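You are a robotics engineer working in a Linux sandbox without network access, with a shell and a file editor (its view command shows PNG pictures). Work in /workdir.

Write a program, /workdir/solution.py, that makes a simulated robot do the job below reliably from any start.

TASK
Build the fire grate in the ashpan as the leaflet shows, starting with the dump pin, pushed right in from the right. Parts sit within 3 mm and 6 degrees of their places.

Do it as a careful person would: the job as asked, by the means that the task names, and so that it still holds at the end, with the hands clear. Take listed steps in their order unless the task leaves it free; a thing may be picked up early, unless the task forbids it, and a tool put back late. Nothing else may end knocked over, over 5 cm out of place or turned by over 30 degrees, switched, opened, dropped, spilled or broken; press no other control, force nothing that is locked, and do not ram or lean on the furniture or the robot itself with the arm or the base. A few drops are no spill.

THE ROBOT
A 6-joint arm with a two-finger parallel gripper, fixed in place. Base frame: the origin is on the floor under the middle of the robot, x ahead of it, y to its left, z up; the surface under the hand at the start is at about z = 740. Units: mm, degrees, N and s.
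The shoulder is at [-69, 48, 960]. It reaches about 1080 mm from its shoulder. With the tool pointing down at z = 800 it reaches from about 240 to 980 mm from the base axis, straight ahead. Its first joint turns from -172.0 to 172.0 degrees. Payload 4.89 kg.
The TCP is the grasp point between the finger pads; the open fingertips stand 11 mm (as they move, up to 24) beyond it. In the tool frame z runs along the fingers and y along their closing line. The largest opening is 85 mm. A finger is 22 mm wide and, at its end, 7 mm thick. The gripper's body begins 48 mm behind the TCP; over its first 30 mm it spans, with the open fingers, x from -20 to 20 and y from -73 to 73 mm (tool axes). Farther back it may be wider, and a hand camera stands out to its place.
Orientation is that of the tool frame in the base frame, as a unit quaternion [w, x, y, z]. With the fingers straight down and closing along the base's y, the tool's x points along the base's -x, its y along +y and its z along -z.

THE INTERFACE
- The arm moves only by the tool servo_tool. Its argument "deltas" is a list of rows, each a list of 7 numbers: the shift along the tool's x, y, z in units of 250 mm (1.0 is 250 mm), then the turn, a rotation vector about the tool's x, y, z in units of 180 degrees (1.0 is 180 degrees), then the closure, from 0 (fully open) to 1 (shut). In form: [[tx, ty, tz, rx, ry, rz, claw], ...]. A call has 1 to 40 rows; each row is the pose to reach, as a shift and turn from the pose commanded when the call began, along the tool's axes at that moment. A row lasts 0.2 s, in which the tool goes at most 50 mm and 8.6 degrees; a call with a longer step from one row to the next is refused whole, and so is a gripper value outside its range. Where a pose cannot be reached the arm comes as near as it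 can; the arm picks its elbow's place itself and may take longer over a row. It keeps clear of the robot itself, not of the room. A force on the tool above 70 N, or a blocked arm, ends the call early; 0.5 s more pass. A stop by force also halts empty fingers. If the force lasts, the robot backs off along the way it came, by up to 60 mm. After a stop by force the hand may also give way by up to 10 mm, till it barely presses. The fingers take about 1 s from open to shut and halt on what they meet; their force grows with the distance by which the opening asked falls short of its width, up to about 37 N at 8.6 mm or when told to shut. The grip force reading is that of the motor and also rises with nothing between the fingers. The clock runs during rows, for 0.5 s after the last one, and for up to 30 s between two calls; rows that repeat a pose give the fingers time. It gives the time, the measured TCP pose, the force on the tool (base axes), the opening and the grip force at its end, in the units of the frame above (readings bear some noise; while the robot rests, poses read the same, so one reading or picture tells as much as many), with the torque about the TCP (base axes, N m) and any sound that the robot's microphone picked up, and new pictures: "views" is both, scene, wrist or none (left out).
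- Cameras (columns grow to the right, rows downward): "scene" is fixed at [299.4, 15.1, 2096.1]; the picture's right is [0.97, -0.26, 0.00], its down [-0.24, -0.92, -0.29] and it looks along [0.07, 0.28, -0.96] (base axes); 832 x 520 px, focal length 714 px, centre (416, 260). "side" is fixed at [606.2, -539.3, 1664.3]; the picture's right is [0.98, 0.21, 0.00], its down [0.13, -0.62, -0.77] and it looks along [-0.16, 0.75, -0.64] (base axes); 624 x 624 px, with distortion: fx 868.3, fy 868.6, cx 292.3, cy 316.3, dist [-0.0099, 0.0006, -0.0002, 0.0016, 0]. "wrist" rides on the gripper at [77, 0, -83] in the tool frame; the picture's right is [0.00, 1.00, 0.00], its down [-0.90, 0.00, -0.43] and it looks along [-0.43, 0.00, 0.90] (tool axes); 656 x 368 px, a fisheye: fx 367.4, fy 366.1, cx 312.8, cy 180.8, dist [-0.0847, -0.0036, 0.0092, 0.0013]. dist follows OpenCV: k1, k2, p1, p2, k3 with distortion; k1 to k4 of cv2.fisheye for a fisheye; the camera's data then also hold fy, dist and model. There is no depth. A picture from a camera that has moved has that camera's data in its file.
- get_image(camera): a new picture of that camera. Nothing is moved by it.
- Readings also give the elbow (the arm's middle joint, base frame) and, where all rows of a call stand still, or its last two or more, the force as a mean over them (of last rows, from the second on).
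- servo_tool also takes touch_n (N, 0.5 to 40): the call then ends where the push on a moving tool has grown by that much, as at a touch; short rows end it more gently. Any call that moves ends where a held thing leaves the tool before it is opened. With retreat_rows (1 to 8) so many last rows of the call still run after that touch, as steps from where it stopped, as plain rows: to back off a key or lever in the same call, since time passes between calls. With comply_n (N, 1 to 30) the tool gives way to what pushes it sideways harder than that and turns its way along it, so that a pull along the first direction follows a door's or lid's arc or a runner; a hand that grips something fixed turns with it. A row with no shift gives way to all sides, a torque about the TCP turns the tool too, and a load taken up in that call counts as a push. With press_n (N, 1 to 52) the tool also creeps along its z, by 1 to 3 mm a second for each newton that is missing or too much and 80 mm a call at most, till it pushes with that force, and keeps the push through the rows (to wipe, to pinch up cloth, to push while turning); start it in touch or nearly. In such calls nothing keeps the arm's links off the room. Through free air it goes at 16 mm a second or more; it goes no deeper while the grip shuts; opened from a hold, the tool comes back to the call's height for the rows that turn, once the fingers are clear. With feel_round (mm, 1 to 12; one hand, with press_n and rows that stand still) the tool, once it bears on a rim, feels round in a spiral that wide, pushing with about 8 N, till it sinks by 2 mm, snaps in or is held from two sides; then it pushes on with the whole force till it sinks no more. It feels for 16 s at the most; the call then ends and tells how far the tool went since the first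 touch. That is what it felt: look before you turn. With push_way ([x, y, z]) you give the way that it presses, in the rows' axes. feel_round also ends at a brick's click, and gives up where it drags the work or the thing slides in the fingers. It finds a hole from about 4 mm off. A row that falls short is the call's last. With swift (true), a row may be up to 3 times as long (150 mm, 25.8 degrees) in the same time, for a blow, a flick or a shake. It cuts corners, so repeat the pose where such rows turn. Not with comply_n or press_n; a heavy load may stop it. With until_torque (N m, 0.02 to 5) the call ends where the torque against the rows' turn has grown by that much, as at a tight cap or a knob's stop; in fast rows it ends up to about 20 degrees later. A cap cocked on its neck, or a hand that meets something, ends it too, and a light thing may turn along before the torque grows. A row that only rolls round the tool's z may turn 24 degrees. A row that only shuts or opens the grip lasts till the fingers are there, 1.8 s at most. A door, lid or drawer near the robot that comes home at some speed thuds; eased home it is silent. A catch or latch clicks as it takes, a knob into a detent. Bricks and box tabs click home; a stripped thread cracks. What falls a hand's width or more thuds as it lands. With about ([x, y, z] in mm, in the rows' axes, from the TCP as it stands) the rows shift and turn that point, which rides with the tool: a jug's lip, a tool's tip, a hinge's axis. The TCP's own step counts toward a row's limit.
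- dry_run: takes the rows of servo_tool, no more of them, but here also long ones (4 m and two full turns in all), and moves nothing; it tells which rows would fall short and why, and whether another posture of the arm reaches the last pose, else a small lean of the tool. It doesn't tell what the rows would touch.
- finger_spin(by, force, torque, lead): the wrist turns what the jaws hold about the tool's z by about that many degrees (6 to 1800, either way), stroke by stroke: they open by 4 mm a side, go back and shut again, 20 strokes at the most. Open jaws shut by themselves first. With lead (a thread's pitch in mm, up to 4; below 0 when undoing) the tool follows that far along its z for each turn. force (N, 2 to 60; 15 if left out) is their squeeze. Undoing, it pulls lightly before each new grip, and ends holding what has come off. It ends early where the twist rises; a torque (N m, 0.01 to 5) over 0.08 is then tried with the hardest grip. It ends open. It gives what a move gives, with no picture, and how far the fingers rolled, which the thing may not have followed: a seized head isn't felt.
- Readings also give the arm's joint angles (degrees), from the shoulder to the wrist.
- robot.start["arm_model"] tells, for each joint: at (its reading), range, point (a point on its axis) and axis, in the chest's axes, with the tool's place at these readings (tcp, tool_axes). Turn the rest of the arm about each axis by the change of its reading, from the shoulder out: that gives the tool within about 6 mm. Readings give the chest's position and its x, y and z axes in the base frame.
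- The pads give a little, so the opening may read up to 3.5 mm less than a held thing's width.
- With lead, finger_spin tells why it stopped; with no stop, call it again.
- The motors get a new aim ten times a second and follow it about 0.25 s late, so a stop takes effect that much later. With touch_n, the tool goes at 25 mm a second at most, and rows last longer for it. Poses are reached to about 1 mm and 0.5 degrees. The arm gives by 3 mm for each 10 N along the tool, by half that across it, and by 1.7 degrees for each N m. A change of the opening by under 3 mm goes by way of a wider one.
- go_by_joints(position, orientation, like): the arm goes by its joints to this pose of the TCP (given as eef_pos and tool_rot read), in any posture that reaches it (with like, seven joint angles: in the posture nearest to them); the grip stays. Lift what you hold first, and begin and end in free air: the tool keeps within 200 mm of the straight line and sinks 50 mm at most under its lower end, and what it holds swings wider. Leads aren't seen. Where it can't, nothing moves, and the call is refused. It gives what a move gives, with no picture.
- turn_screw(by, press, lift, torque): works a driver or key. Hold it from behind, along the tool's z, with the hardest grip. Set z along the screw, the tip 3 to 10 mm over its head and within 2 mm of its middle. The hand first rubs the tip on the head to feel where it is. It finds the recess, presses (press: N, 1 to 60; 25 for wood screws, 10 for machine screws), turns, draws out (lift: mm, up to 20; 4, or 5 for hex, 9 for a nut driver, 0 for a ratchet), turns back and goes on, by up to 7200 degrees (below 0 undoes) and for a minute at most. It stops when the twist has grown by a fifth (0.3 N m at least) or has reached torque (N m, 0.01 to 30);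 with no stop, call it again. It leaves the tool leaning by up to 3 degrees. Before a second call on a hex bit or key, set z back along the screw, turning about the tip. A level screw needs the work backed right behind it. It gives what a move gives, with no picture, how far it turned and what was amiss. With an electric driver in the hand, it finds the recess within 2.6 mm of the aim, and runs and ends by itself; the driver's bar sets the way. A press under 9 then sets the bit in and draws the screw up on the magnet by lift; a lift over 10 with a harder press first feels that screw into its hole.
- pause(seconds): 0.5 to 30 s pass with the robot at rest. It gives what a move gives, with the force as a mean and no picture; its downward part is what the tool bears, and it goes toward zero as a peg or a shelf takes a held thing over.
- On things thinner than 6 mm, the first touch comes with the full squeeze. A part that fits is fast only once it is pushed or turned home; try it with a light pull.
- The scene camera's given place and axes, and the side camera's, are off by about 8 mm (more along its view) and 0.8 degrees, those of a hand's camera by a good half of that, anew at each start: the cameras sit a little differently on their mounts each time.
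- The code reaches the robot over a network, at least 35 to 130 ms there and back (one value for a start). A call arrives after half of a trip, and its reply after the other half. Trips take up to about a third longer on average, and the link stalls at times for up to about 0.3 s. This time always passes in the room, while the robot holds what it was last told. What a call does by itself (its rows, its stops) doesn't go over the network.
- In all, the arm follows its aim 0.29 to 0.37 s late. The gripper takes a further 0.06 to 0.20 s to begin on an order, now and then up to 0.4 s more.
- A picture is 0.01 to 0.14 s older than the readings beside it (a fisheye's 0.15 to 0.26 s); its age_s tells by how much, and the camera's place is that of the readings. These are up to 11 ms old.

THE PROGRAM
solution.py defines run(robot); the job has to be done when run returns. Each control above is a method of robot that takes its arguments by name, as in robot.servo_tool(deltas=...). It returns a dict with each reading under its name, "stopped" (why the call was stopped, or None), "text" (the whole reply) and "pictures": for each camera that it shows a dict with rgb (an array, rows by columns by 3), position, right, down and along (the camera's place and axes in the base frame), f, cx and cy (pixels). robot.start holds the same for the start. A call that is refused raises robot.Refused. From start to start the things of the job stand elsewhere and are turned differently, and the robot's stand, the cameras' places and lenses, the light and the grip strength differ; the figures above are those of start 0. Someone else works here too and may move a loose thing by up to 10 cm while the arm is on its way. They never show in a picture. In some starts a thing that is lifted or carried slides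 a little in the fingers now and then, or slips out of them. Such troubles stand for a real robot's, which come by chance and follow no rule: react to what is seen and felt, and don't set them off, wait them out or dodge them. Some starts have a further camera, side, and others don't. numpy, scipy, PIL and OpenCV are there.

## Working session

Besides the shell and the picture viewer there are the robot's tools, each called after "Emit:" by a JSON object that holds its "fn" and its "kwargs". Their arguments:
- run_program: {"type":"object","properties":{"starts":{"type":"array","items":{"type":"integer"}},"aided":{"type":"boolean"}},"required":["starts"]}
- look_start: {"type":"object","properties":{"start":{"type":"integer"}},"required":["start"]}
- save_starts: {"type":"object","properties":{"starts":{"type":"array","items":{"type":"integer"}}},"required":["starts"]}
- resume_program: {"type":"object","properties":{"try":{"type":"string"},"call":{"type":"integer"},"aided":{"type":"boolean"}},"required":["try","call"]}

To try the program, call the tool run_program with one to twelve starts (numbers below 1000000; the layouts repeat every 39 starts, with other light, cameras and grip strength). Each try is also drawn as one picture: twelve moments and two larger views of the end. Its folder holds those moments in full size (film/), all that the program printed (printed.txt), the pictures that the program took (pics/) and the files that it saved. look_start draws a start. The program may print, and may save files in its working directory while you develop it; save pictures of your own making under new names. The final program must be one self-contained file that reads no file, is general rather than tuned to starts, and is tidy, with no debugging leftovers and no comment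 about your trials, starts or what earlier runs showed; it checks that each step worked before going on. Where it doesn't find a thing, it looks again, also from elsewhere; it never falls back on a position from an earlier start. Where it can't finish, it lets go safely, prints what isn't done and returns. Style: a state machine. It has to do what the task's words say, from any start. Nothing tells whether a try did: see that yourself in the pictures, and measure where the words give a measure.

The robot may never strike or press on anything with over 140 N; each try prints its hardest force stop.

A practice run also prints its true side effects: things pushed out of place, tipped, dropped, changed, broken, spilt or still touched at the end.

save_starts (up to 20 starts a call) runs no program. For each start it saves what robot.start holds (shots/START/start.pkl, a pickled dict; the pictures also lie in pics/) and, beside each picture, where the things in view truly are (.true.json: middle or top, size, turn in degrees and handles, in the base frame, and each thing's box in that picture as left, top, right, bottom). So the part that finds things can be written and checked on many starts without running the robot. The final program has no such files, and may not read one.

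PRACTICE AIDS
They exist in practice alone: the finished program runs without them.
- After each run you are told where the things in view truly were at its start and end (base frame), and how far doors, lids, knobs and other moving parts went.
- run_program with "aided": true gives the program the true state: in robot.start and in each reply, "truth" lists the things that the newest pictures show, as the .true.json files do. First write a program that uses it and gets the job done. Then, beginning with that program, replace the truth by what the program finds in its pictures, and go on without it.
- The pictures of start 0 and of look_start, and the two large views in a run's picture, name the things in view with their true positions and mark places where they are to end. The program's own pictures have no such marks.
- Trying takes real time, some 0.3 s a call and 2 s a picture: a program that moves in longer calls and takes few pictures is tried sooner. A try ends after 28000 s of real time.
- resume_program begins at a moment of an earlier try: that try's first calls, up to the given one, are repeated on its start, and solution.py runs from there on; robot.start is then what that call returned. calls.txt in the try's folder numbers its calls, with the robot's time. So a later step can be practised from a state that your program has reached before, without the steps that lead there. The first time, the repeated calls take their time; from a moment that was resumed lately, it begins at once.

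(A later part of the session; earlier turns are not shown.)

```bash
cd /workdir && cat src/e_arm.py src/f_plan.py
```

```text
# ----------------------------------------------------------------------------------- the arm

MOUNT = pose((77, 0, -83), turn(Y, -25.52) @ turn(Z, 90))
OPENINGS, CLOSURES = (0, 12.1, 16.8, 25.4, 34.1, 42.5, 59.2, 85.2), (1, 0.85, 0.8, 0.7, 0.6, 0.5, 0.3, 0)


class Setback(Exception):
    """A step did not go as planned."""


def upright(azimuth):
    """The rotation of a tool that points down, with its camera on the side of the azimuth."""
    return turn(Z, azimuth) @ turn(X, 180)


class Arm:
    """The robot's arm, moved and read in the kit's frame."""

    def __init__(self, robot):
        self.robot, self.model = robot, robot.start["arm_model"]
        self.chest = pose(robot.start["chest position"], np.transpose(robot.start["chest axes"]))
        self.kit, self.mount, self.closure = pose(), MOUNT, 0.0
        self.table_tint = None
        self.read(robot.start)
        self.command = self.reading

    def read(self, reply):
        rotation = Rotation.from_quat(np.roll(reply["tool_rot"], -1)).as_matrix()
        self.reading, self.joints = pose(reply["eef_pos"], rotation), np.array(reply["joint angles"])
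        self.opening, self.text = reply["opening"], reply["text"]
        self.force = np.array(reply.get("mean force", reply["contact_force"])) @ self.kit[:3, :3]
        self.moment = 1000 * np.array(reply["moment"]) @ self.kit[:3, :3]
        return reply["stopped"]

    @property
    def tool(self):
        return inverse(self.kit) @ self.reading

    @property
    def aim(self):
        return inverse(self.kit) @ self.command

    def forward(self, joints):
        """The tool's pose, and a point and the axis of each joint, at these joint angles."""
        frame, points, axes = inverse(self.kit) @ self.chest, [], []
        turns = np.array(self.model["axis"]) * (joints - self.model["at"])[:, None]
        rotations = Rotation.from_rotvec(turns, degrees=True).as_matrix()
        for point, axis, rotation in zip(self.model["point"], self.model["axis"], rotations):
            points.append(apply(frame, point))
            axes.append(frame[:3, :3] @ axis)
            frame = frame @ pose(point - rotation @ point, rotation)
        tool = frame @ pose(self.model["tcp"], np.transpose(self.model["tool_axes"]))
        return tool, np.array(points), np.array(axes)

    def solve(self, target, margin=5.0):
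        """Joint angles for a pose in the present posture, or None if it is out of reach."""
        joints = self.joints.copy()
        for _ in range(40):
            tool, points, axes = self.forward(joints)
            gap = twist_between(tool, target)
            if length(gap) < 0.01:
                low, high = np.transpose(self.model["range"])
                inside = (joints > low + margin) & (joints < high - margin) | (low == high)
                return joints if inside.all() and (margin < 0 or joints[3] > 22) else None
            slopes = np.hstack([np.radians(np.cross(axes, tool[:3, 3] - points)) @ tool[:3, :3],
                                axes @ tool[:3, :3]])
            step = np.linalg.lstsq(slopes.T, gap, rcond=1e-6)[0]
            joints += step * min(1, 20 / max(abs(step[:-1]).max(), 1e-9))
            joints[-1] = wrapped(joints[-1])
        return None

    def effort(self, target, joints=None):
        """How far the joints have to turn for a pose; infinite if the arm may not go there."""
        solution = self.solve(target)
        if solution is None or ROOM.distance(self.forward(solution)[1][4:6]).min() < 75:
            return np.inf
        return abs(solution - (self.joints if joints is None else joints)).max()

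    def path(self, targets, step, swing=8.0):
        """Poses on straight lines by way of the targets, turned so that the wrist stays in range."""
        poses = []
        for start, end in zip([self.aim, *targets], targets):
            first, last = self.solve(start, -10), self.solve(end, -10)
            if first is None or last is None:
                raise Setback("a pose is out of reach")
            gap, change = end[:3, 3] - start[:3, 3], last - first
            turning = max(length(twist_between(start, end)[3:]), abs(change[-1] - change[0]) - 45)
            for count in itertools.count(int(max(length(gap) / step, turning / swing)) + 1):
                line = [pose(start[:3, 3] + share * gap, self.forward(first + share * change)[0][:3, :3])
                        for share in np.arange(1, count) / count] + [end]
                if all(length(twist_between(a, b)[3:]) < swing + 0.3 for a, b in zip([start, *line], line)):
                    break
            poses += line
        return poses

    def rows(self, poses):
        """The poses as rows; a turn beyond 180 degrees keeps its direction."""
        twists = [np.zeros(6)]
        for target in poses:
            twist = twist_between(self.aim, target)
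            if length(twist[3:] - twists[-1][3:]) > 180:
                twist[3:] -= 360 * unit(twist[3:])
            twists.append(twist)
        return [[*(twist / (250, 250, 250, 180, 180, 180)).tolist(), self.closure] for twist in twists[1:]]

    def reaches(self, *targets, ask=True):
        """Whether the arm can go by way of the poses, by its model and, if asked, by a dry run."""
        if any(self.effort(target) == np.inf for target in targets):
            return False
        if not ask:
            return True
        paths = (self.path(targets, 45 * coarse, 8 * coarse) for coarse in itertools.count(1, 0.5))
        rows = self.rows(next(poses for poses in paths if len(poses) <= 40))
        return "every row is in reach" in self.robot.dry_run(deltas=rows)["text"]

    def send(self, poses, **options):
        """Runs the poses as the rows of one call; tells whether something stopped it."""
        start, end = self.aim, poses[-1]
        stopped = self.read(self.robot.servo_tool(deltas=self.rows(poses), views="none", **options))
        if "out of reach" in self.text and length(twist_between(end, self.tool)) > 5:
            self.command = self.reading
            raise Setback("the arm fell short")
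        if stopped and options:
            along = unit(end[:3, 3] - start[:3, 3])
            end = shifted(start, along * dot(along, self.tool[:3, 3] - start[:3, 3]))
        self.command = self.reading if stopped and not options else self.kit @ end
        return bool(stopped)

    def move(self, *targets, step=45.0):
        """Goes through free air by way of the poses; what is left over corrects the next move."""
        poses = self.path(targets, step) + [targets[-1]]
        while poses:
            count = next((k for k, target in enumerate(poses[:40])
                          if length(twist_between(self.aim, target)[3:]) > 170), 40)
            if self.send(poses[:count]):
                raise Setback("the part has slipped out" if "left the tool" in self.text else "the hand met something")
            poses = poses[count:]
        self.command = twisted(self.command, 0.5 * twist_between(self.command, self.reading))

    def settle(self, target):
        """Goes to a pose nearby, as exactly as the servo's own steps allow."""
        for _ in range(5):
            gap = twist_between(target, self.tool)
            if length(gap[:2]) < 0.65 and abs(gap[2]) < 0.8 and abs(gap[3:]).max() < 0.36:
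                return
            self.move(target, step=15)

    def feel(self, shift, force, step=3.0):
        """Goes by the shift until the push has grown by the force; tells whether it has."""
        count = min(int(length(shift) / step) + 1, 39)
        return self.send([shifted(self.aim, shift * min(k / count, 1)) for k in range(1, count + 2)], touch_n=force)

    def aim_fingers(self, opening):
        self.closure = float(np.interp(opening, OPENINGS, CLOSURES))

    def set_fingers(self, opening):
        self.aim_fingers(opening)
        self.send([self.aim] * 2)

    def look(self):
        """A picture from the wrist; the tool's rotation is the mean of its two readings."""
        picture = self.robot.get_image(camera="wrist")["pictures"]["wrist"]
        view = View(picture, self.table_tint, self.opening)
        self.table_tint = view.table_tint
        view.tool = twisted(self.reading, twist_between(self.reading, view.pose @ inverse(MOUNT))
                            * (0, 0, 0, 0.5, 0.5, 0.5))
        view.place(inverse(self.kit) @ view.tool, self.mount)
        return view

    def viewpoint(self, eye, target, azimuth):
        """The tool's pose that aims the camera from the eye at the target."""
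        camera = upright(azimuth) @ self.mount[:3, :3]
        swing = Rotation.align_vectors(np.subtract(target, eye), camera[:, 2])[0].as_matrix()
        return pose(eye, swing @ camera) @ inverse(self.mount)


# ---------------------------------------------------------------------------------- planning

HALF_TURN = pose(rotation=turn(Z, 180))
PIN_RUN = 141.0
# A part that lies flat is laid on the cradle's posts, its lower edge over their notches. There
# the fingers take it from the front, so far tilted and with their tips at this place.
CRADLE = np.array([170.0, -100.5, 22.0])
PINCH_TILT, PINCH_TIPS = 55.0, np.array([170.0, -105.5, 27.6])
PINCH_ROOM = Body(Shape([box((95, 245), (-135, -80), (0, 60)), box((140, 200), (-215, -100), (0, 100))]))
HEELS = {FIRE_BAR: 6.0, SIDE_BAR: 6.0, BEARER: 0.0}
# Where along its length, and how deep, the fingers may take each part that stands upright.
OFFSETS = {PIN: (14, -45, -60, -30, -80, -100), BEARER: range(-54, 55, 12), DAMPER: (0,), ARCH: (0, -56, 56),
           FIRE_BAR: range(-72, 73, 9), SIDE_BAR: range(-72, 73, 9)}
DEPTHS = {PIN: (14,), BEARER: (19, 13, 7), DAMPER: (14.5,), FIRE_BAR: (16, 9, 6), SIDE_BAR: (16, 8), ARCH: (14,)}
# How far above its seat a part may be let go.
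DROPS = {FIRE_BAR: 11, DAMPER: 16}


@dataclass(eq=False)
class Seat:
    """The place of a part in the finished grate."""
    name: str
    shape: Shape
    pose: np.ndarray

    @property
    def poses(self):
        return [self.pose] + [self.pose @ HALF_TURN] * (self.shape not in (PIN, DAMPER))

    def holds(self, part):
        middle = pose(self.shape.middle)
        gaps = [twist_between(place @ middle, part.pose @ middle) for place in self.poses]
        return part.shape is self.shape and any(length(gap[:3]) < 2.7 and length(gap[3:]) < 5.5 for gap in gaps)

    def obstacles(self, parts):
        """Those of the parts that lie where this one, or the hand that brings it, has to go."""
        if self.shape is PIN:
            room = Body(Shape([box((-72, 80), (-49, -41), (22, 200)), box((62, 230), (-62, -28), (16, 200))]))
        else:
            room = Body(Shape([box(*zip(self.shape.low + 1, self.shape.high - 1))]), self.pose)
        return [part for part in parts if part.shape is not self.shape and room.distance(part.skin).min() < 0]


SEATS = [Seat("the dump pin", PIN, pose(HOLE)),
         Seat("the front bearer", BEARER, pose((0, -SLOT_Y, 30))),
         Seat("the back bearer", BEARER, pose((0, SLOT_Y, 30))),
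         Seat("the damper", DAMPER, pose((0, -79.4, 8))),
         *[Seat(f"the fire bar in notch {k + 1}", FIRE_BAR, pose((NOTCH_X[k], 0, 40), turn(Z, 90)))
           for k in (1, 3, 6, 2, 5, 4)],
         Seat("the left side bar", SIDE_BAR, pose((NOTCH_X[0], 0, 40), turn(Z, 90))),
         Seat("the right side bar", SIDE_BAR, pose((NOTCH_X[7], 0, 40), turn(Z, 90))),
         Seat("the fire arch", ARCH, pose((0, 50.1, 57.6)))]


@dataclass
class Transfer:
    """How a part is picked up, and where it is put."""
    part: Body
    pick: np.ndarray
    grip: np.ndarray
    width: float
    opening: float
    way_out: np.ndarray
    cost: float
    goal: np.ndarray = None
    drop: float = 0.0
    seat: Seat = None
    dragged: bool = False

    @property
    def approach(self):
        return self.pick @ pose(-45 * Z)

    @property
    def place(self):
        """The part's pose from which it goes straight to its goal."""
        return shifted(self.goal, PIN_RUN * X * (self.seat is SEATS[0]))

    @property
    def lever(self):
        """How far from its balance point the part is gripped."""
        return abs(apply(self.grip, fingertip(self.width) * Z)[0]) * (self.part.shape is not PIN)


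def unrolled(part):
    """The part; the round pin is first rolled so that its z points up."""
    if part.shape is PIN:
        along = part.pose[:3, 0]
        across = unit(np.cross(Z, along))
        part.pose = pose(part.pose[:3, 3], np.c_[along, across, np.cross(along, across)])
    return part


def hand_gap(tool, opening, bodies):
    """The least distance of the hand from the bodies; none if it would touch the table."""
    hand = Body(hand_shape(round(opening)), tool)
    points = hand.skin
    gaps = [hand.distance(body.skin).min() if body.shape.colour else body.distance(points).min()
            for body in bodies if not body.shape.colour or near([body], tool[:3, 3], 110)]
    return min(gaps + [np.inf]) if points[:, 2].min() > 0.5 else 0.0


def way_out(part, bodies):
    """The shift, if any, that the part needs before it can be lifted; None if it is shut in."""
    points, others = part.skin, near(bodies, part.middle, 200)
    limit = min(clearance(points, others), 0) - 1.5
    for slide, slope in [(0, 0), *itertools.product((30, -30, 70, -70, 110, -110, 140, -140), (0, 1))]:
        shift = part.pose[:3, 0] * (1, 1, slope) * slide + Z * bool(slide)
        steps = [shift * share for share in (0.2, 0.4, 0.6, 0.8)] + [shift + Z * z for z in (4, 10, 18, 28, 45)]
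        if all(clearance(points + step, others) > limit for step in steps):
            return shift
    return None


def holds(part):
    """Ways to grip the part from its upper side: the tool's pose in its frame, a width, a cost."""
    shape, up = part.shape, upper_side(part)
    across, skin = np.cross(X, up), shape.skin
    for offset in OFFSETS[shape]:
        beneath = skin[abs(skin[:, 0] - offset) < 11]
        if not len(beneath) or np.ptp(beneath[:, 0]) < 7:
            continue
        top, bottom = (beneath @ up).max(), (beneath @ up).min()
        askew = 0.35 * abs(offset) * (shape is not PIN or offset < 0)
        leans = (0, 14, -14, 28, -28) if askew < 4 else -np.sign(offset) * np.arange(0, 41 if askew > 18 else 1, 20)
        depths = DEPTHS[shape] if up[2] else (min(top - bottom - 1.2, 16), 4)
        for depth, lean in itertools.product((5.5,) if shape is PIN and offset < 0 else depths, leans):
            gripped = beneath[beneath @ up > top - depth] @ across
            slant, width = np.sin(np.radians(lean)), np.ptp(gripped)
            height = top - depth + 11 * abs(slant)
            centre = (offset + 12 * slant) * X + (gripped.min() + width / 2) * across + height * up
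            for side in (1, -1):
                tips = pose(centre, np.c_[side * X, side * across, -up] @ turn(Y, side * lean))
                cost = askew + 0.6 * abs(lean) + 2 * max(16 - top + height, 0) + 2 * (side * offset > 0)
                yield tips @ pose(-fingertip(width) * Z), width, cost


def slanted_holds(part):
    """Ways to grip the damper's knob from the front, or its tab from the back, standing or lying."""
    for way, width, corner in ((1, 14, (0, -3, 55)), (-1, 24, (0, -6, 56))) if part.shape is DAMPER else ():
        for lean, side in itertools.product((45, 30, 60), (1, -1)):
            rotation = turn(X, way * lean) @ upright(90 * side)
            tips = pose(corner - 11 * way * side * rotation[:, 0], rotation)
            if (part.pose @ tips)[2, 2] < -0.45:
                yield tips @ pose(-fingertip(width) * Z), width, 40 + 0.3 * abs(lean - 45)


def picks(part, bodies, missed):
    """Ways to pick the part up, the cheapest first; places where a grip has missed cost more."""
    shift, waiting = way_out(part, bodies), []
    ways = sorted([*holds(part), *slanted_holds(part)], key=lambda hold: hold[2])
    for grip, width, cost in ways if shift is not None else []:
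        pick = part.pose @ grip
        again = 40 * sum(length(pick[:3, 3] - place) < 10 for place in missed)
        for spare, penalty in ((14, 0), (8, 8), (4, 25)):
            gap = min(hand_gap(pick @ pose(-back * Z), width + spare, bodies) for back in (0, 20))
            if gap > 0.3:
                total = cost + again + penalty + 10 * max(2.5 - gap, 0)
                waiting.append(Transfer(part, pick, grip, width, width + spare, shift, total))
            if gap > 2.5:
                break
        waiting.sort(key=lambda transfer: transfer.cost)
        while waiting and waiting[0].cost <= cost:
            yield waiting.pop(0)
    yield from waiting


def awkwardness(part, bodies, missed):
    """A measure that is least for the part that is easiest to take."""
    return 100 * (upper_side(part)[2] <= 0) + next((pick.cost for pick in picks(part, bodies, missed)), 999)


def pinches(part, bodies):
    """Ways to grip a part that lies on the cradle by its top edge, so that it turns up."""
    width, heel = part.shape.high[1] - part.shape.low[1], HEELS[part.shape]
    opening = 17 + part.shape.high[2] - heel
    for side in (1, -1):
        tips = pose(PINCH_TIPS + X * (part.middle[0] - CRADLE[0]), turn(X, PINCH_TILT) @ upright(90 - 90 * side))
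        pick, side = tips @ pose(-fingertip(width) * Z), side * np.sign(part.pose[0, 0])
        grip = pose((heel + 8 + fingertip(width)) * Z, upright(90 - 90 * side))
        if min(hand_gap(pick @ pose(-back * Z), opening, bodies) for back in (0, 20, 45)) > 0.3:
            yield Transfer(part, pick, grip, width, opening, np.zeros(3), 0)


def on_cradle(part):
    """Whether the part lies as it should for a pinch."""
    heel = apply(part.pose, HEELS.get(part.shape, 99) * Z) - CRADLE
    return (abs(heel) < (12, 5, 9)).all() and abs(part.pose[0, 0]) > 0.995 and part.pose[1, 2] < -0.7


def seatings(transfer, seat, bodies):
    """The transfer, ending in the seat; where the fingers have no room, it is let go just above it."""
    def has_room(goal, drop):
        tool = shifted(goal, drop * Z + 4 * X * (seat.shape is PIN)) @ transfer.grip
        return hand_gap(tool, transfer.width + 5, bodies) > 0.3

    most = DROPS.get(seat.shape, 0)
    for goal in seat.poses:
        if has_room(goal, most):
            drop = next(drop for drop in range(most + 1) if has_room(goal, drop))
            yield replace(transfer, goal=goal, drop=drop, seat=seat)


def cradlings(transfer, bodies):
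    """The transfer, ending flat on the cradle's posts with the part's top edge to the front."""
    shape, side = transfer.part.shape, upper_side(transfer.part)[1]
    rotation = np.c_[side * X, side * Z, -Y]
    goal = pose(CRADLE - rotation @ (0, -side * shape.high[1], HEELS[shape]), rotation)
    if hand_gap(goal @ transfer.grip, transfer.width + 10, bodies) > 0.3 and clearance(apply(goal, shape.skin), bodies) > -1:
        yield replace(transfer, goal=goal)


def draggings(transfer, bodies):
    """The transfer, ending on the table a short straight way off, with no lift and no turn."""
    part, points = transfer.part, transfer.part.skin
    others = near(bodies, part.middle, 300)
    limit = min(clearance(points, others), 0) - 1.5
    grip, width, _ = min(holds(part), key=lambda hold: hold[2])
    shifts = itertools.product((0, 30, -30, 70, -70, 110, -110, 170, -170), (0, 20, -20, 45, -45))
    for along, across in sorted(shifts, key=length):
        shift = turn(Z, heading(part.pose[:, 0])) @ (along, across, 1.5)
        down = shift - Z * (1.5 + points[:, 2].min())
        if (min(body.distance(points + down).min() for body in others) > 8
                and hand_gap(shifted(part.pose, down) @ grip, width + 14, others) > 5
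                and all(clearance(points + share * shift, others) > limit
                        and hand_gap(shifted(transfer.pick, share * shift), transfer.opening, others) > 0.3
                        for share in (0.2, 0.4, 0.6, 0.8, 1))):
            yield replace(transfer, way_out=shift, goal=shifted(part.pose, down), dragged=True)


def parkings(transfer, bodies, roll=0):
    """The transfer, ending on a free piece of the table, with the side up that faces the hand.

    With a roll, the part is set down so far over that it falls on its next side.
    """
    shape, up = transfer.part.shape, max((Z, -Z, Y, -Y), key=lambda side: -transfer.grip[:3, 2] @ side)
    level = np.array([X, np.cross(up, X), up]) @ turn(X, roll * (up[1] or 1))
    spots = sorted(lattice((-440, -330), (320, -170), 40), key=lambda spot: length(spot - transfer.part.middle[:2]))
    for spot, yaw in itertools.product(spots, (0, 45, -45) if shape is PIN else (0, 90, 180, 270)):
        points = (shape.skin - shape.middle) @ (turn(Z, yaw) @ level).T
        place = np.r_[spot, -points[:, 2].min()]
        if min(body.distance(points[::5] + place).min() for body in bodies + [PINCH_ROOM]) > 32 + roll:
            goal = pose(place, turn(Z, yaw) @ level) @ pose(-shape.middle)
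            if not roll or hand_gap(goal @ transfer.grip, transfer.width + 6, bodies) > 1:
                yield replace(transfer, goal=goal)


def some_parkings(transfer, bodies, roll=0):
    """The nearest parkings, and a few that lie farther off."""
    endings = parkings(transfer, bodies, roll)
    return itertools.chain(itertools.islice(endings, 12), itertools.islice(endings, 0, 56, 7))


def transfers(part, seat, bodies, missed):
    """All ways to bring the part nearer to the seat, or out of the way if there is none; best first."""
    shape, up = part.shape, upper_side(part)
    if on_cradle(part):
        for transfer in pinches(part, bodies):
            yield from some_parkings(transfer, bodies)
    options, spare_options = itertools.tee(picks(part, bodies, missed))
    for transfer in options if seat else []:
        from_above = transfer.grip[2, 2] < -0.45
        if from_above and transfer.lever < 46 and (shape is not PIN or transfer.width > 10):
            yield from seatings(transfer, seat, bodies)
        elif up[1] and transfer.lever < 30 and shape in HEELS:
            yield from (replace(ending, cost=ending.cost + 60) for ending in cradlings(transfer, bodies))
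        elif (up[2] < 0 or up[1] and shape is ARCH) and (transfer.lever < 30 or up[2] and shape is ARCH):
            roll = 35 if shape is not ARCH else 56 if up[2] else 65
            yield from (replace(ending, cost=ending.cost + 60) for ending in some_parkings(transfer, bodies, roll))
    for transfer in spare_options if shape is not DAMPER or up[1] else []:
        drags = draggings(transfer, bodies) if transfer.lever > 46 else []
        endings = itertools.chain(drags, some_parkings(transfer, bodies))
        yield from (replace(ending, cost=ending.cost + 100 + 10 * (not ending.dragged)) for ending in endings)
```

```bash
cd /workdir && cat src/g_job.py
```

```text
# ----------------------------------------------------------------------------------- the job

TABLE_HEIGHT = 740.0
# Views of the whole work: where the camera is, what it looks at, and its side of the hand.
SURVEY = [((-50, -200, 430), (-50, -40, 0), 270),
          ((-130, 110, 230), (0, 10, 30), 140), ((-260, 110, 320), (-210, 60, 0), 180),
          ((-450, 90, 320), (-420, 40, 0), 180), ((-470, -150, 320), (-440, -110, 0), 180),
          ((-310, -160, 320), (-250, -120, 0), 180), ((-150, -100, 200), (0, -20, 30), 250),
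          ((-130, -260, 320), (-130, -190, 0), 270), ((0, -60, 230), (0, 0, 30), 270),
          ((130, -260, 320), (130, -190, 0), 270), ((330, -130, 320), (270, -100, 0), 0),
          ((290, 90, 320), (240, 50, 0), 0), ((130, 110, 230), (0, 10, 30), 40)]
# How high above its seat each part is still clear of it, has just entered it, and can be let go.
ENTRIES = {BEARER: (32, 23, 14), DAMPER: (53, 37, 20), FIRE_BAR: (18, 5, 7), SIDE_BAR: (18, 5, 7), ARCH: (17, 8, 7)}
# The room that is left for a part that has slid down in the fingers.
SLIDE = 8.0
SETBACKS, TRANSFERS = 16, 45


class State(Enum):
    FIND_KIT = auto()
    SURVEY = auto()
    CHOOSE = auto()
    LOCATE = auto()
    GRASP = auto()
    CARRY = auto()
    INSERT = auto()
    SET_DOWN = auto()
    CHECK = auto()
    VERIFY = auto()
    RECOVER = auto()
    FINISH = auto()
    DONE = auto()


class Job:
    """The state machine; each state is a method of the same name that gives the next state."""

    def __init__(self, robot):
        self.robot, self.arm = robot, Arm(robot)
        self.calibrated, self.setbacks, self.surveys, self.transfers = False, 0, 0, 0
        self.loose, self.seated, self.missed, self.tried = [], {}, [], set()
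        self.part = self.seat = self.transfer = self.held = None
        self.parking = False

    def run(self):
        state = State.FIND_KIT
        while state is not State.DONE:
            try:
                state = getattr(self, state.name.lower())()
            except Exception as trouble:
                self.setbacks += 1
                print(f"{state.name}: {trouble}")
                state = State.RECOVER if self.setbacks < SETBACKS else State.FINISH

    # What is known of the table.

    def others(self, part=None):
        return FIXTURES + [body for body in self.loose + list(self.seated.values()) if body is not part]

    def overhead(self, tool, held=None):
        """The tool, raised or lowered to where the hand and a part that it holds pass over everything."""
        top = max([70] + [body.skin[:, 2].max() for body in self.others(self.part) if body.shape.colour])
        lowest = Body(hand_shape(40), tool).skin[:, 2].min()
        if held:
            lowest = min(lowest, apply(tool @ inverse(held.grip), held.part.shape.skin)[:, 2].min() - SLIDE)
        return shifted(tool, Z * (top + 12 - lowest))

    def way(self, start, target, held=None):
        """The way up from the start, across, and down to the target."""
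        height = max(self.overhead(end, held)[2, 3] for end in (start, target))
        low = [end for end in (start, target) if end[2, 3] < height - 1]
        return [shifted(end, Z * (height - end[2, 3])) for end in low] + [target]

    def travel(self, target, held=None):
        self.arm.move(*self.way(self.arm.aim, target, held))

    def observe(self, eye, target, azimuths):
        """A view from the eye, or from as near to it as the arm can go."""
        base = apply(inverse(self.arm.kit), self.arm.chest[:3, 3])
        for pull, swing in itertools.product(range(0, 200, 30), (0, 20, -20)):
            place = eye + pull * unit((base - eye) * (1, 1, 0))
            goals = [self.arm.viewpoint(place, target, azimuth + swing) for azimuth in azimuths]
            for goal in sorted(goals, key=self.arm.effort):
                if hand_gap(goal, 85, [LEAFLET, ROOM]) > 20 and self.arm.reaches(*self.way(self.arm.aim, goal)):
                    self.arm.aim_fingers(85)
                    self.travel(goal)
                    return [self.arm.look()]
        return []

    def views_of(self, part):
        """Views of the part from both sides."""
        azimuth = heading(part.pose[:, 0])
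        sides = [part.middle + 205 * Z + k * turn(Z, azimuth) @ (0, 75, 0) for k in (-1, 1)]
        views = []
        for eye in sorted(sides, key=lambda eye: length(eye - self.arm.aim[:3, 3])):
            views += self.observe(np.minimum(eye, (900, 170, 900)), part.middle, (azimuth, azimuth + 180))
        return views

    def plan(self, part, seat, ask=True):
        """The best transfer of the part that the arm can do, or None."""
        best = None
        for transfer in transfers(part, seat, self.others(part), self.missed):
            if best and transfer.cost > best[1].cost + 3:
                break
            place, lifted = transfer.place @ transfer.grip, shifted(transfer.pick, transfer.way_out)
            ends = [*self.way(self.arm.aim, transfer.approach), transfer.pick,
                    *([place] if transfer.dragged else self.way(lifted, place, transfer))]
            joints = self.arm.solve(transfer.pick)
            effort = self.arm.effort(transfer.pick) + 2 * self.arm.effort(place, joints) + 10 * transfer.cost
            if effort < (best[0] if best else np.inf) and self.arm.reaches(*ends, ask=ask):
                best = effort, transfer

    # The states.

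    def find_kit(self):
        """Finds the kit with the fixed cameras, then more closely with the wrist's."""
        for swing in (0, 25, -50, 75):
            if swing:
                turned = pose(rotation=turn(Z, swing)) @ self.arm.aim
                self.arm.move(shifted(turned, Z * max(1100 - turned[2, 3], 0)))
            for camera in self.robot.start["pictures"]:
                view = View(self.robot.get_image(camera=camera)["pictures"][camera])
                kit, score = find_kit(view, TABLE_HEIGHT * Z, 1300, 7, np.arange(-180, 180, 4))
                if score > 0.5:
                    self.arm.kit = kit
                    return State.SURVEY
        print("The kit was not found.")
        return State.FINISH

    def calibrate(self, views):
        """Fits the kit and the camera's mount, beginning at several places round the first guess."""
        guesses = [self.arm.kit @ pose((x, y, 0)) for x, y in itertools.product((0, -20, 20), repeat=2)]
        fits = [calibrate(views, guess, MOUNT, (20, 12, 7, 4, 2.5, 1.5)) for guess in guesses]
        kit, mount, merit = calibrate(views, *max(fits, key=lambda entry: entry[2])[:2], (2.5, 1.5, 1.5))
        if merit < 0.5:
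            raise Setback("the ashpan and the boards do not fit the pictures")
        self.arm.kit, self.arm.mount, self.calibrated = kit, mount, True

    def survey(self):
        """Looks over the whole table and finds all parts, loose or seated."""
        self.surveys += 1
        nudge = turn(Z, 137 * self.surveys) @ (25, 0, 0) * (self.surveys > 1)
        views = [view for eye, target, azimuth in SURVEY for view in self.observe(eye + nudge, target, [azimuth])]
        if not self.calibrated:
            self.calibrate(views)
        place, score = find_leaflet(views)
        LEAFLET.pose = place if score > 0.6 else LEAFLET.pose
        empty = [seat for seat in SEATS if seat not in self.seated]
        guesses = [Body(seat.shape, seat.pose) for seat in empty if seat in self.tried] + self.loose + stored_parts()
        parts = find_parts(views, [seat.shape for seat in empty], guesses, FIXTURES + list(self.seated.values()))
        self.loose = [unrolled(part) for part in parts]
        for seat, part in itertools.product(empty, parts):
            if seat.holds(part):
                self.settle_in(seat, part)
        return State.CHOOSE

    def settle_in(self, seat, part):
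        self.loose.remove(part)
        self.seated[seat] = Body(seat.shape, seat.pose)

    def choose(self):
        """Takes the next step of the leaflet, but first clears away what lies in its way."""
        seat = next((seat for seat in SEATS if seat not in self.seated), None)
        if seat is None:
            return State.VERIFY
        self.transfers += 1
        if self.transfers > TRANSFERS:
            return State.FINISH
        parts = [part for part in self.loose if part.shape is seat.shape]
        if not parts:
            raise Setback(f"no part was found for {seat.name}")
        obstacles = seat.obstacles(self.loose)
        if not obstacles and not any(upper_side(part)[2] > 0 for part in parts):
            parts = [min(parts, key=lambda part: length(part.middle - CRADLE))]
            obstacles = [part for part in self.loose if part not in parts and PINCH_ROOM.distance(part.skin).min() < 0]
        self.seat = None if obstacles else seat
        for self.part in sorted(obstacles or parts, key=lambda part: awkwardness(part, self.others(part), self.missed)):
            if self.plan(self.part, self.seat, ask=False):
                return State.LOCATE
        raise Setback(f"no part can be gripped for {seat.name}")

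    def locate(self):
        seen, merit = refine(self.part, self.views_of(self.part), self.others(self.part))
        if merit < LIKELY:
            raise Setback("the part is no longer where it was")
        self.part.pose = unrolled(seen).pose
        self.transfer = self.plan(self.part, self.seat)
        if not self.transfer:
            raise Setback("the part cannot be gripped")
        return State.GRASP

    def grasp(self):
        arm, transfer = self.arm, self.transfer
        self.missed.append(transfer.pick[:3, 3])
        arm.aim_fingers(transfer.opening)
        self.travel(transfer.approach)
        arm.settle(transfer.approach)
        if arm.feel(transfer.pick[:3, 3] - arm.aim[:3, 3], 6) and length(arm.tool[:3, 3] - transfer.pick[:3, 3]) > 2:
            raise Setback("the fingers met something")
        arm.settle(transfer.pick)
        error = twist_between(transfer.pick, arm.tool)
        arm.set_fingers(0)
        self.held = self.transfer = replace(transfer, grip=twisted(transfer.grip, error * (1, 0, 1, 0, 1, 0)))
        self.feel_grip()
        for shift in (transfer.way_out, 25 * Z * (not transfer.dragged)):
            if shift.any() and arm.feel(shift, 15):
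                self.held = None
                raise Setback("the part is caught, or has slipped out")
        self.missed.pop()
        return State.SET_DOWN if transfer.dragged else State.CARRY

    def carry(self):
        """Brings the part over its goal."""
        held = self.held
        self.travel(self.overhead(held.place @ held.grip, held), held)
        self.feel_grip()
        return State.INSERT if held.seat else State.SET_DOWN

    def feel_grip(self):
        if not max(self.held.width - 4, 0.6) < self.arm.opening < self.held.width + 2:
            self.held = None
            raise Setback("the fingers do not hold the part")

    def held_pose(self):
        return self.arm.tool @ inverse(self.held.grip)

    def insert(self):
        self.tried.add(self.held.seat)
        if self.part.shape is PIN:
            self.thread_pin()
            self.push_pin()
        else:
            self.lower_into_seat()
        return State.CHECK

    def lower_into_seat(self):
        """Lowers the part; where it is held up, it is lifted and tried a little to one side."""
        arm, held = self.arm, self.held
        clear, entered, safe = ENTRIES[self.part.shape]
        offsets = [(0, 0), (0, 1.2), (0, -1.2), (1.6, 0), (-1.6, 0), (0, 2.4), (0, -2.4)]
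        for _ in range(7):
            along, across = offsets.pop(0)
            above = shifted(held.goal @ pose((along, across, 0)), (clear + SLIDE) * Z) @ held.grip
            arm.move(above, step=20)
            arm.settle(above)
            force, moment = arm.force, arm.moment
            blocked = arm.feel(-Z * (clear + SLIDE - max(entered, held.drop)), 12)
            end = self.caught_end(arm.force - force, arm.moment - moment) if self.part.shape is BEARER else 0
            if end:
                offsets.insert(0, (along - 1.4 * end, across))
            elif not blocked and held.drop < entered:
                arm.feel(-Z * (entered - (held.drop or -1.5)), 12)
            self.feel_grip()
            height = self.held_pose()[2, 3] - held.goal[2, 3]
            if height < max(safe, held.drop + 1.5) and not end:
                return self.let_go()
            arm.move(shifted(arm.aim, Z * (clear + SLIDE - height)), step=15)
        raise Setback("the part does not go into its seat")

    def caught_end(self, push, moment):
        """The end of the held part, 1 or -1, that alone bears a push from below; else 0."""
        place = self.held_pose()
        moment = (moment + np.cross(self.arm.tool[:3, 3] - place[:3, 3], push)) @ place[:3, 1]
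        alone = push[2] > 2.5 and abs(moment) > 35 * push[2] and abs(push @ place[:3, 1]) < 0.5 * push[2]
        return -np.sign(moment) * alone

    def thread_pin(self):
        """Feels for the hole in the right wall, then swings the pin's tip to feel for that in the left."""
        arm = self.arm
        for side, up in ((0, 0), (0, 1.5), (0, -1.5), (1.5, 0), (-1.5, 0), (0, 4.5), (0, 3), (0, 6), (0, -3), (0, 8)):
            before = shifted(self.held.place, (-3, side, up)) @ self.held.grip
            arm.move(before, step=20)
            arm.settle(before)
            if not arm.feel(-22 * X, 6):
                break
            arm.move(shifted(arm.aim, 8 * X), step=15)
            self.feel_grip()
        else:
            raise Setback("the pin does not find the first hole")
        for pitch, yaw in ((0, 0), (0.9, 0), (-0.9, 0), (0, 0.9), (0, -0.9), (1.8, 0), (-1.8, 0)):
            if pitch or yaw:
                swing = pose(HOLE, turn(Y, pitch) @ turn(Z, yaw)) @ pose(-HOLE)
                arm.move(swing @ shifted(before, X * (22 - PIN_RUN)), step=15)
            arm.feel(X * (HOLE[0] + 4 - self.held_pose()[0, 3]), 10)
            self.feel_grip()
            if self.held_pose()[0, 3] < HOLE[0] + 7:
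                return self.let_go()
        raise Setback("the pin does not find the second hole")

    def push_pin(self):
        """Pushes the pin's head home with the shut fingers."""
        arm = self.arm
        behind = pose(HOLE + (18 + 11 + 16, 0, fingertip(0) - 6), upright(180))
        arm.aim_fingers(0)
        self.travel(behind)
        arm.feel(-19 * X, 10)
        arm.move(shifted(arm.aim, 8 * X), shifted(arm.aim, 8 * X + 50 * Z), step=20)

    def set_down(self):
        arm, held = self.arm, self.held
        above = shifted(held.goal, (4 + SLIDE * (not held.dragged)) * Z) @ held.grip
        arm.move(above, step=25)
        arm.settle(above)
        arm.feel(-(10 + SLIDE) * Z, 6)
        self.feel_grip()
        self.let_go()
        return State.CHOOSE if abs(held.goal[2, 1:3]).max() > 0.99 else State.SURVEY

    def let_go(self):
        """Opens a little and draws the fingers back."""
        self.arm.set_fingers(self.held.width + 6)
        self.part.pose, self.held, self.parking = self.held.goal, None, False
        self.arm.move(self.arm.aim @ pose(-30 * Z), step=15)

    def check(self):
        """Looks whether the part has stayed in its seat."""
        seat, views, others = self.transfer.seat, self.views_of(self.part), self.others(self.part)
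        seen, merit = confirm(self.part, views, others)
        if merit < LIKELY or not seat.holds(unrolled(seen)):
            self.part.pose = seen.pose
            raise Setback(f"{seat.name} is not in its place")
        self.settle_in(seat, self.part)
        return State.CHOOSE

    def verify(self):
        """Looks over the finished grate once more; the bars show that the bearers are in place."""
        views = []
        for eye, target, azimuth in SURVEY:
            views += self.observe(eye, target, [azimuth]) if target[2] else []
        for seat, part in list(self.seated.items()):
            seen, merit = confirm(part, views, self.others(part))
            if part.shape is not BEARER and (merit < 0.3 or not seat.holds(unrolled(seen))):
                del self.seated[seat]
        if len(self.seated) < len(SEATS):
            raise Setback("a part has left its place")
        return State.FINISH

    def recover(self):
        """Backs away; a part still in the fingers is put down on the table. Then it looks anew."""
        arm, held = self.arm, self.held
        if held and arm.opening > max(held.width - 4, 0.6) and not self.parking:
            self.parking = True
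            arm.feel(X * max(held.place[0, 3] - self.held_pose()[0, 3], 0) if held.seat is SEATS[0] else 30 * Z, 20)
            for self.held in parkings(replace(held, seat=None, dragged=False), self.others(self.part)):
                if arm.reaches(*self.way(arm.aim, self.held.goal @ held.grip, held)):
                    return State.CARRY
        self.withdraw()
        return State.SURVEY

    def withdraw(self):
        arm = self.arm
        arm.set_fingers(min(arm.opening + 8, 85))
        self.held, self.parking = None, False
        with suppress(Setback):
            arm.move(arm.aim @ pose(-30 * Z), step=15)
            arm.move(self.way(arm.aim, arm.aim)[0])

    def finish(self):
        with suppress(Exception):
            self.withdraw()
        for seat in SEATS:
            if seat not in self.seated:
                print(f"Not done: {seat.name} is not in its place.")
        return State.DONE


def run(robot):
    Job(robot).run()
```

```bash
cd /workdir && cat proto.py; cat dev_trace.py; cat v/opt.py; cat drops.py; cat t_d0.py; cat ed.py; cat rp.py; cat build.sh; cat par.sh; nproc
```

```text
from drops import *
from t_d0 import desc
def direction(steps):
    """In which of twelve directions each step in a picture runs."""
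    return (np.arctan2(steps[..., 1], steps[..., 0]) * (12 / np.pi) + 24.5).astype(int) % 12

def strange_edges(view, bodies):
    """For each direction, the distance of each pixel from an edge that no known body accounts for."""
    image = 15 * np.sqrt(view.image + 20)
    edges = cv2.Canny(image.astype(np.uint8), 14, 28, L2gradient=True)
    down, right = np.gradient(cv2.GaussianBlur(image.mean(2), (0, 0), 1))
    runs = direction(np.dstack([-down, right]))
    lines = []
    for body in bodies:
        points, tangents = outline(body, view.pose[:3, 3])[:2]
        seen = view.shows(points, near(bodies, body.middle, 130), 0)
        lines += list(view.project(points[seen, None] + 2.2 * tangents[seen, None] * [[-1], [1]]))
    lines, maps = np.array(lines), []
    for k in range(12):
        alike = edges * ((runs - k + 1) % 12 < 3)
        known = lines[(direction(lines[:, 1] - lines[:, 0]) - k + 2) % 12 < 5]
        cv2.polylines(alike, list(np.int32(known * 16)), False, 0, 4, shift=4)
        maps.append(cv2.distanceTransform(np.uint8(alike == 0), cv2.DIST_L2, 3))
    return np.pad(maps, ((0, 0), (1, 1), (1, 1)), constant_values=99)

def rummage(shape, places, views, bodies,N=40000,seed=0):
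    rng = np.random.default_rng(seed)
    maps = [strange_edges(view, bodies) for view in views]
    edges = shape.edges[0]
    def scores(turns, middles, width,count):
        chosen=edges[rng.choice(len(edges),count,False)]
        ends = np.float32(np.stack([chosen[:, 0], chosen[:, 0] + chosen[:, 1]]) - shape.middle)
        world = ends[:, None] @ np.float32(turns.as_matrix().transpose(0, 2, 1)) + np.float32(middles)[:, None]
        total = 0
        for view, gaps in zip(views, maps):
            first, second = view.project(world)
            column, row = np.moveaxis(np.clip(first + 1.5, 0, np.subtract(gaps.shape[:0:-1], 1)).astype(int), -1, 0)
            total += np.maximum(1 - gaps[direction(second - first), row, column] / width, 0).mean(1)
        return total / len(views)
    turns = Rotation.from_euler("xyz", rng.uniform(-1, 1, (N, 3)) * (180, 40, 180), degrees=True)
    middles = rng.choice(places, N)
    order = np.argsort(-scores(turns, middles, 14,24))
    for keep, tries, step in ((2000, 10, 6), (800, 16, 4), (300, 24, 3), (120, 40, 2), (60, 60, 1.5), (40, 60, 1)):
        order = np.repeat(order[:keep], tries)
        noise = rng.normal(0, step, (len(order), 6)) * (2, 1, 1, 3, 0.8, 0.8) * (np.arange(len(order)) % tries > 0)[:, None]
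        turns, middles = turns[order] * Rotation.from_rotvec(noise[:, 3:], degrees=True), middles[order] + turns[order].apply(noise[:, :3])
        score = scores(turns, middles, 2 + 2 * step, 40 if step>2 else 80).reshape(keep, tries)
        best = np.argsort(-score.max(1))
        order = best * tries + score.argmax(1)[best]
    return [(Body(shape, pose(middles[k], turns[k].as_matrix()) @ pose(-shape.middle)),score.ravel()[k]) for k in order]
if __name__=='__main__':
  for s,k in CASES[int(sys.argv[1])::2]:
    views,known,shape,ts=case(s,k);t0=time.time();bodies=FIXTURES+known
    places=hull(views,(-130,-140,5),(130,140,100));places=places[np.min([b.distance(places.astype(float)) for b in bodies],0)>2]
    vs=[views[i] for i in (1,6,8,12)]+[views[0]]
    f=rummage(shape,places,vs,[b for b in near(bodies,np.zeros(3),200) if b.shape.colour]);t1=time.time()
    out=[]
    for b,sc in f:
        if all(length(b.middle-o.middle)>6 for o,_,_ in out) and len(out)<6:
            m=examine(b,views,bodies);out.append((b,m,sc))
    out.sort(key=lambda e:-e[1])
    print(s,k,[c for c,_,_ in ts],['%s %.2f %.2f %.0f'%(desc(b),m,sc,clearance(b.skin,bodies)) for b,m,sc in out[:2]],'%.0fs %.0fs'%(t1-t0,time.time()-t1),flush=True)


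# ---- development tracing (not part of the final program)
import pickle, time, traceback
np.set_printoptions(precision=1, suppress=True, linewidth=200)
DEV = dict(stop=None, log=[], events=[], calls=0, truth=None, clock=0.0)
DEV_NAME = {SIDE_BAR: 'tall side bar', FIRE_BAR: 'grey fire bar', BEARER: 'toothed bearer', DAMPER: 'red damper', PIN: 'dump pin', ARCH: 'steel fire arch'}


def dev_log(*a):
    import re
    line = "%d %.0fs " % (DEV['calls'], DEV['clock']) + " ".join(str(x) for x in a)
    DEV['log'].append(re.sub(r' +', ' ', re.sub(r'-?0\.(?=[ \]])', '0', line)).replace('[ ', '[').replace(' ]', ']').replace('. ', ' ').replace('.]', ']'))


def dev_pose(p):
    return "%s%s" % (p[:3, 3], Rotation.from_matrix(p[:3, :3]).as_euler('xyz', degrees=True)) if DEV.get('long') else "%s%s" % (p[:3, 3], Rotation.from_matrix(p[:3, :3]).as_euler('xyz', degrees=True).round().astype(int))


class DevRobot:
    def __init__(self, robot):
        self.r, self.start, self.Refused = robot, robot.start, robot.Refused

    def __getattr__(self, name):
        def call(**k):
            reply = getattr(self.r, name)(**k)
            DEV['calls'] += 1
            if DEV['calls'] > DEV.get('cap', 2000):
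                raise RuntimeError('call cap')
            DEV['clock'] = reply.get('clock', DEV['clock'])
            DEV['truth'] = reply.get('truth', DEV['truth'])
            DEV['reply'] = reply
            if name == 'dry_run' and 'every row' not in reply['text']:
                DEV['dry'] = DEV.get('dry', 0) + 1
            return reply
        return call


def dev_truth(job, body):
    if not DEV['truth'] or body is None:
        return ''
    ts = [(apply(inverse(job.arm.kit), t['centre']), t) for t in DEV['truth'] if t['name'] == DEV_NAME[body.shape]]
    if not ts:
        return 'T none'
    c, t = min(ts, key=lambda e: length(e[0] - body.middle))
    return 'T-est %s yaw %.0f tilt %s' % (c - body.middle, wrapped(2 * (t['yaw'] - heading(job.arm.kit[:, 0]) - heading(body.pose[:, 0]) + 90 * ('bar' in t['name']))) / 2, t['tilt'])


def dev_patch(job):
    arm = job.arm
    send, look, refine_, confirm_ = arm.send, arm.look, refine, confirm

    def dsend(poses, **o):
        r = send(poses, **o)
        if DEV['truth'] and DEV.get('track') and arm.closure > 0.99 and DEV['state'] in ('grasp', 'carry', 'insert', 'set_down') and job.part:
            rep = DEV['reply']
            if DEV['track'] > 1:
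                dlook()
            ts = [(apply(inverse(arm.reading), t['centre']), t) for t in DEV['truth'] if t['name'] == DEV_NAME[job.part.shape]]
            if ts:
                c, t = min(ts, key=lambda e: length(e[0]))
                dev_log('     T', DEV['state'], c, t['tilt'], 'z %.0f' % arm.tool[2, 3], 'op', arm.opening)
            DEV['reply'] = rep
        if r or o and length(arm.force) > 5:
            rep = DEV['reply']
            extra = [l for l in arm.text.split('\n') if l.split(':')[0] not in rep and not l.startswith(('mean', 'stopped'))]
            dev_log('   ', 'feel' if o else 'move', *o.values(), dev_pose(arm.tool), 'F', arm.force, 'op', arm.opening, 'STOP' * r, ' '.join(extra)[:160], '' if o else rep['stopped'])
        return r

    def dlook():
        v = look()
        DEV['events'].append(dict(kind='look', call=DEV['calls'], tool=v.tool, opening=v.opening, tint=arm.table_tint, state=DEV.get('state'), truth=DEV['truth']))
        return v

    def drefine(part, *a, **k):
        seen, merit = refine_(part, *a, **k)
        DEV['state'] != 'survey' and dev_log('  inspect', DEV_NAME[part.shape], 'q %.2f' % merit, dev_pose(seen.pose), 'moved', twist_between(part.pose, seen.pose), dev_truth(job, seen))
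        return seen, merit

    def dconfirm(body, *a, **k):
        seen, merit = confirm_(body, *a, **k)
        if DEV['state'] == 'check' or DEV['state'] == 'verify' and merit < 0.55:
            dev_log('  confirm', DEV_NAME[body.shape], 'q %.2f' % merit, dev_pose(seen.pose), 'moved', twist_between(body.pose, seen.pose), dev_truth(job, seen))
        return seen, merit
    arm.send, arm.look = dsend, dlook
    globals().update(refine=drefine, confirm=dconfirm)
    calibrate_ = calibrate

    def dcal(*a):
        r = calibrate_(*a)
        DEV.setdefault('cal', []).append('%.2f' % r[2])
        if len(a[3]) == 3:
            dev_log('  cal', *DEV.pop('cal'), twist_between(arm.kit, r[0]), twist_between(MOUNT, r[1]))
        return r
    globals().update(calibrate=dcal)
    caught = job.caught_end

    def dcaught(push, moment):
        end = caught(push, moment)
        dev_log('    entry', push, moment.round(), 'CAUGHT %d' % end if end else '')
        return end
    job.caught_end = dcaught
    for st in State:
        name = st.name.lower()
        if not hasattr(job, name):
            continue

        def wrap(f=getattr(job, name), name=name):
            DEV['state'] = name
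            snap = lambda bs: [(DEV_NAME[b.shape], b.pose.copy()) for b in bs]
            DEV['events'].append(dict(kind='state', state=name, call=DEV['calls'], kit=arm.kit, mount=arm.mount, loose=snap(job.loose), seated=snap(job.seated.values()),
                                      leaflet=LEAFLET.pose, part=snap([job.part]) if job.part else None, held=job.held and job.held.grip))
            t = time.process_time()
            try:
                out = f()
            except Exception as e:
                dev_log('SETBACK', name, e if isinstance(e, Setback) else traceback.format_exc()[-700:])
                raise
            info = ''
            if name == 'survey':
                info = 'seated %d loose %d; ' % (len(job.seated), len(job.loose)) + ' '.join('%s%s%s' % (DEV_NAME[b.shape][-3:], b.middle.round().astype(int), '' if upper_side(b)[2] > 0 else upper_side(b)) for b in job.loose)
            if name == 'locate' and job.transfer:
                tr = job.transfer
                info = 'grip %s w %.1f op %.1f cost %.0f out %s goal %s drop %.1f' % (dev_pose(tr.grip), tr.width, tr.opening, tr.cost, tr.way_out, dev_pose(tr.goal), tr.drop)
            if name == 'carry' and job.held:
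                info = dev_truth(job, Body(job.part.shape, job.held_pose())) or '-' 
            t = time.process_time() - t
            if DEV.get('dry'):
                info += ' dry %d' % DEV.pop('dry')
            if info or t > 1:
                dev_log(name.upper(), '(%.0f cpu)' % t if t > 1 else '', info)
            if DEV['stop'] and name == 'check' and len(job.seated) >= DEV['stop']:
                return State.DONE
            return out
        setattr(job, name, wrap)


def run(robot):
    job = Job(DevRobot(robot))
    if 'RESUME' in globals():
        st = pickle.loads(bytes.fromhex(RESUME))
        shape = {v: k for k, v in DEV_NAME.items()}
        job.arm.kit, job.arm.mount, job.arm.table_tint, LEAFLET.pose, job.calibrated = st['kit'], st['mount'], st['tint'], st['leaflet'], True
        job.loose = [Body(shape[n], p) for n, p in st['loose']]
        job.seated = {seat: Body(seat.shape, seat.pose) for seat in SEATS for n, p in st['seated'] if np.allclose(p, seat.pose)}
        job.find_kit = lambda: State.CHOOSE
    DEV.get('setup', lambda job: 0)(job)
    dev_patch(job)
    try:
        job.run()
    except Exception:
        print(traceback.format_exc()[-900:])
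    print('seated', len(job.seated), 'setbacks', job.setbacks, 'clock', DEV['clock'])
    open('trace.txt', 'w').write('\n'.join(DEV['log']) + '\n')
    pickle.dump(DEV['events'], open('events.pkl', 'wb'))
SETBACKS=8
DEV['track']=1
from rp import *
CASES=[(s,k) for s in (40,42,44,46,48,51,53,54) for k in (0,1)]
def case(s,k,run='022'):
    T=Try(f'{run}_start{s}');d=[e for e in T.ev if e['kind']=='drop'][k];i=T.ev.index(d) if 0 else [j for j,e in enumerate(T.ev) if e is d][0]
    nxt=[e['call'] for e in T.ev[i+1:] if e['kind']=='state'];end=nxt[0] if nxt else 9999
    views=T.views(d['call'],end);loose,seated,part=T.bodies(d['call'])
    loose=[b for b in loose if not np.allclose(b.pose,part.pose)];seated=[b for b in seated if b.pose[1,3]<1000]
    known=loose+seated
    ts=[(apply(inverse(T.kit),t['centre']),t) for v in views for t in v.e['truth'] if t['name']==d['name']]
    ts={tuple(c.round()):t for c,t in ts if all(length(b.middle-c)>4 for b in known)}
    return views,known,SHAPE_OF[d['name']],[(np.array(c),round(t['yaw']-heading(T.kit[:,0])),t['tilt']) for c,t in ts.items()]
if __name__=='__main__':
    ims=[]
    for s,k in CASES:
        views,known,shape,ts=case(s,k);print(s,k,len(views),len(known),[n for n,x in SHAPE_OF.items() if x is shape],ts)
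        if k:
            for v in (views[6],views[-1]): ims.append((255*(v.image/255)**.75).astype(np.uint8)[:,90:570])
    montage(ims,4,'o.png',1)
from drops import *
def desc(b): return '%s%s'%(b.middle.round().astype(int),Rotation.from_matrix(b.pose[:3,:3]).as_euler('xyz',degrees=True).round().astype(int))
if __name__=='__main__':
  for s,k in CASES[int(sys.argv[1])::2]:
    views,known,shape,ts=case(s,k);t0=time.time()
    f=find_parts(views,[shape]*len(ts),[],FIXTURES+known)
    print(s,k,[c for c,_,_ in ts],[desc(b) for b in f],'%.0fs'%(time.time()-t0),flush=True)
def sub(f,a,b):
    f='/workdir/'+(f if '.' in f else __import__('glob').glob('src/'+f+'_*.py',root_dir='/workdir')[0])
    s=open(f).read(); assert s.count(a)==1,(f,s.count(a),a); open(f,'w').write(s.replace(a,b))
def between(f,a,b,new):
    f='/workdir/'+(f if '.' in f else __import__('glob').glob('src/'+f+'_*.py',root_dir='/workdir')[0])
    s=open(f).read(); assert s.count(a)==1,(f,s.count(a),a); i=s.index(a); j=s.index(b,i+1) if b else len(s); open(f,'w').write(s[:i]+new+s[j:])
"""replay helpers: events of a try"""
from load import *
import json
from PIL import Image
class Try:
    def __init__(s,name):
        s.dir=sorted(glob.glob(f'/workdir/runs/*{name}'))[-1];s.ev=ld(s.dir+'/events.pkl')
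        s.looks=[e for e in s.ev if e['kind']=='look'];s.states=[e for e in s.ev if e['kind']=='state']
        s.files=sorted(glob.glob(s.dir+'/pics/*_wrist.png'),key=lambda f:int(os.path.basename(f).split('_')[0]))[1:]
        s.kit,s.mount=s.states[-1]['kit'],s.states[-1]['mount']
    def state(s,call): return [e for e in s.states if e['call']<call][-1]
    def view(s,k):
        e=s.looks[k];f=s.files[k];c=json.load(open(f[:-3]+'json'));c=c.get('camera',c) if isinstance(c.get('camera'),dict) else c
        v=View(dict(c,rgb=np.array(Image.open(f).convert('RGB'))),e['tint'],e['opening']);v.tool=e['tool'];v.place(inverse(s.kit)@v.tool,s.mount);v.e=e
        return v
    def views(s,a,b): return [s.view(k) for k,e in enumerate(s.looks) if a<=e['call']<=b]
    def bodies(s,call):
        st=s.state(call);LEAFLET.pose=st['leaflet'];mk=lambda l:[Body(SHAPE_OF[n],p) for n,p in l or []]
        return mk(st['loose']),mk(st['seated']),(mk(st['part']) or [None])[0]
def rect(v,axis,val,ur,vr,s=4,gamma=.7):
    U,V=np.meshgrid(np.arange(ur[0],ur[1],1/s),np.arange(vr[1],vr[0],-1/s));W=U*0+val
    P=np.stack({'z':(U,V,W),'y':(U,W,V),'x':(W,U,V)}[axis],-1)
    uv=v.project(P);im=cv2.remap(v.image,uv[...,0],uv[...,1],cv2.INTER_CUBIC)
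    im=(255*(np.clip(im,0,255)/255.)**gamma).astype(np.uint8)
    for u in range(int(np.ceil(ur[0]/10))*10,ur[1],10):
        if u%20==0: cv2.putText(im,str(u),(int((u-ur[0])*s)-8,12),0,.4,(0,0,255),1)
        for w in range(int(np.ceil(vr[0]/10))*10,vr[1],10):
            cv2.drawMarker(im,(int(round((u-ur[0])*s)),int(round((vr[1]-w)*s))),(255,255,0),0,4)
            if w%20==0: cv2.putText(im,str(w),(0,int((vr[1]-w)*s)+4),0,.4,(0,0,255),1)
    return im
class R:
    def __init__(s,st): s.start=st
def offline(name,call):
    """a Job as it was at a call of a try (no dry runs)"""
    exec(open('/workdir/src/g_job.py').read(),globals()) if 'Job' not in globals() else 0
    T=Try(name);s=int(name.split('start')[1]);job=Job(R(start(s%39)));job.arm.kit,job.arm.mount=T.kit,T.mount
    job.loose,seated,part=T.bodies(call);job.seated={seat:b for seat in SEATS for b in seated if np.allclose(b.pose,seat.pose)}
    job.part=next((b for b in job.loose if part is not None and np.allclose(b.pose,part.pose)),part)
    tool=inverse(T.kit)@[e for e in T.looks if e['call']<=call][-1]['tool']
    for t in (pose((0,-100,200),upright(270)),tool):
        j=job.arm.solve(t,-10);job.arm.joints=j if j is not None else job.arm.joints
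    job.arm.reading=job.arm.command=T.kit@tool
    return T,job
#!/bin/bash
# build.sh [dev files...]  -> solution.py
cd /workdir; cat src/[a-z]_*.py "$@" > solution.py; python3 -m py_compile solution.py && wc -l solution.py
#!/bin/bash
(OMP_NUM_THREADS=1 timeout 560 python3 $1 0 > /tmp/a0 2>&1 & OMP_NUM_THREADS=1 timeout 560 python3 $1 1 > /tmp/a1 2>&1; wait); cat /tmp/a0 /tmp/a1 | sed 's/array//g; s/  */ /g'
2
```

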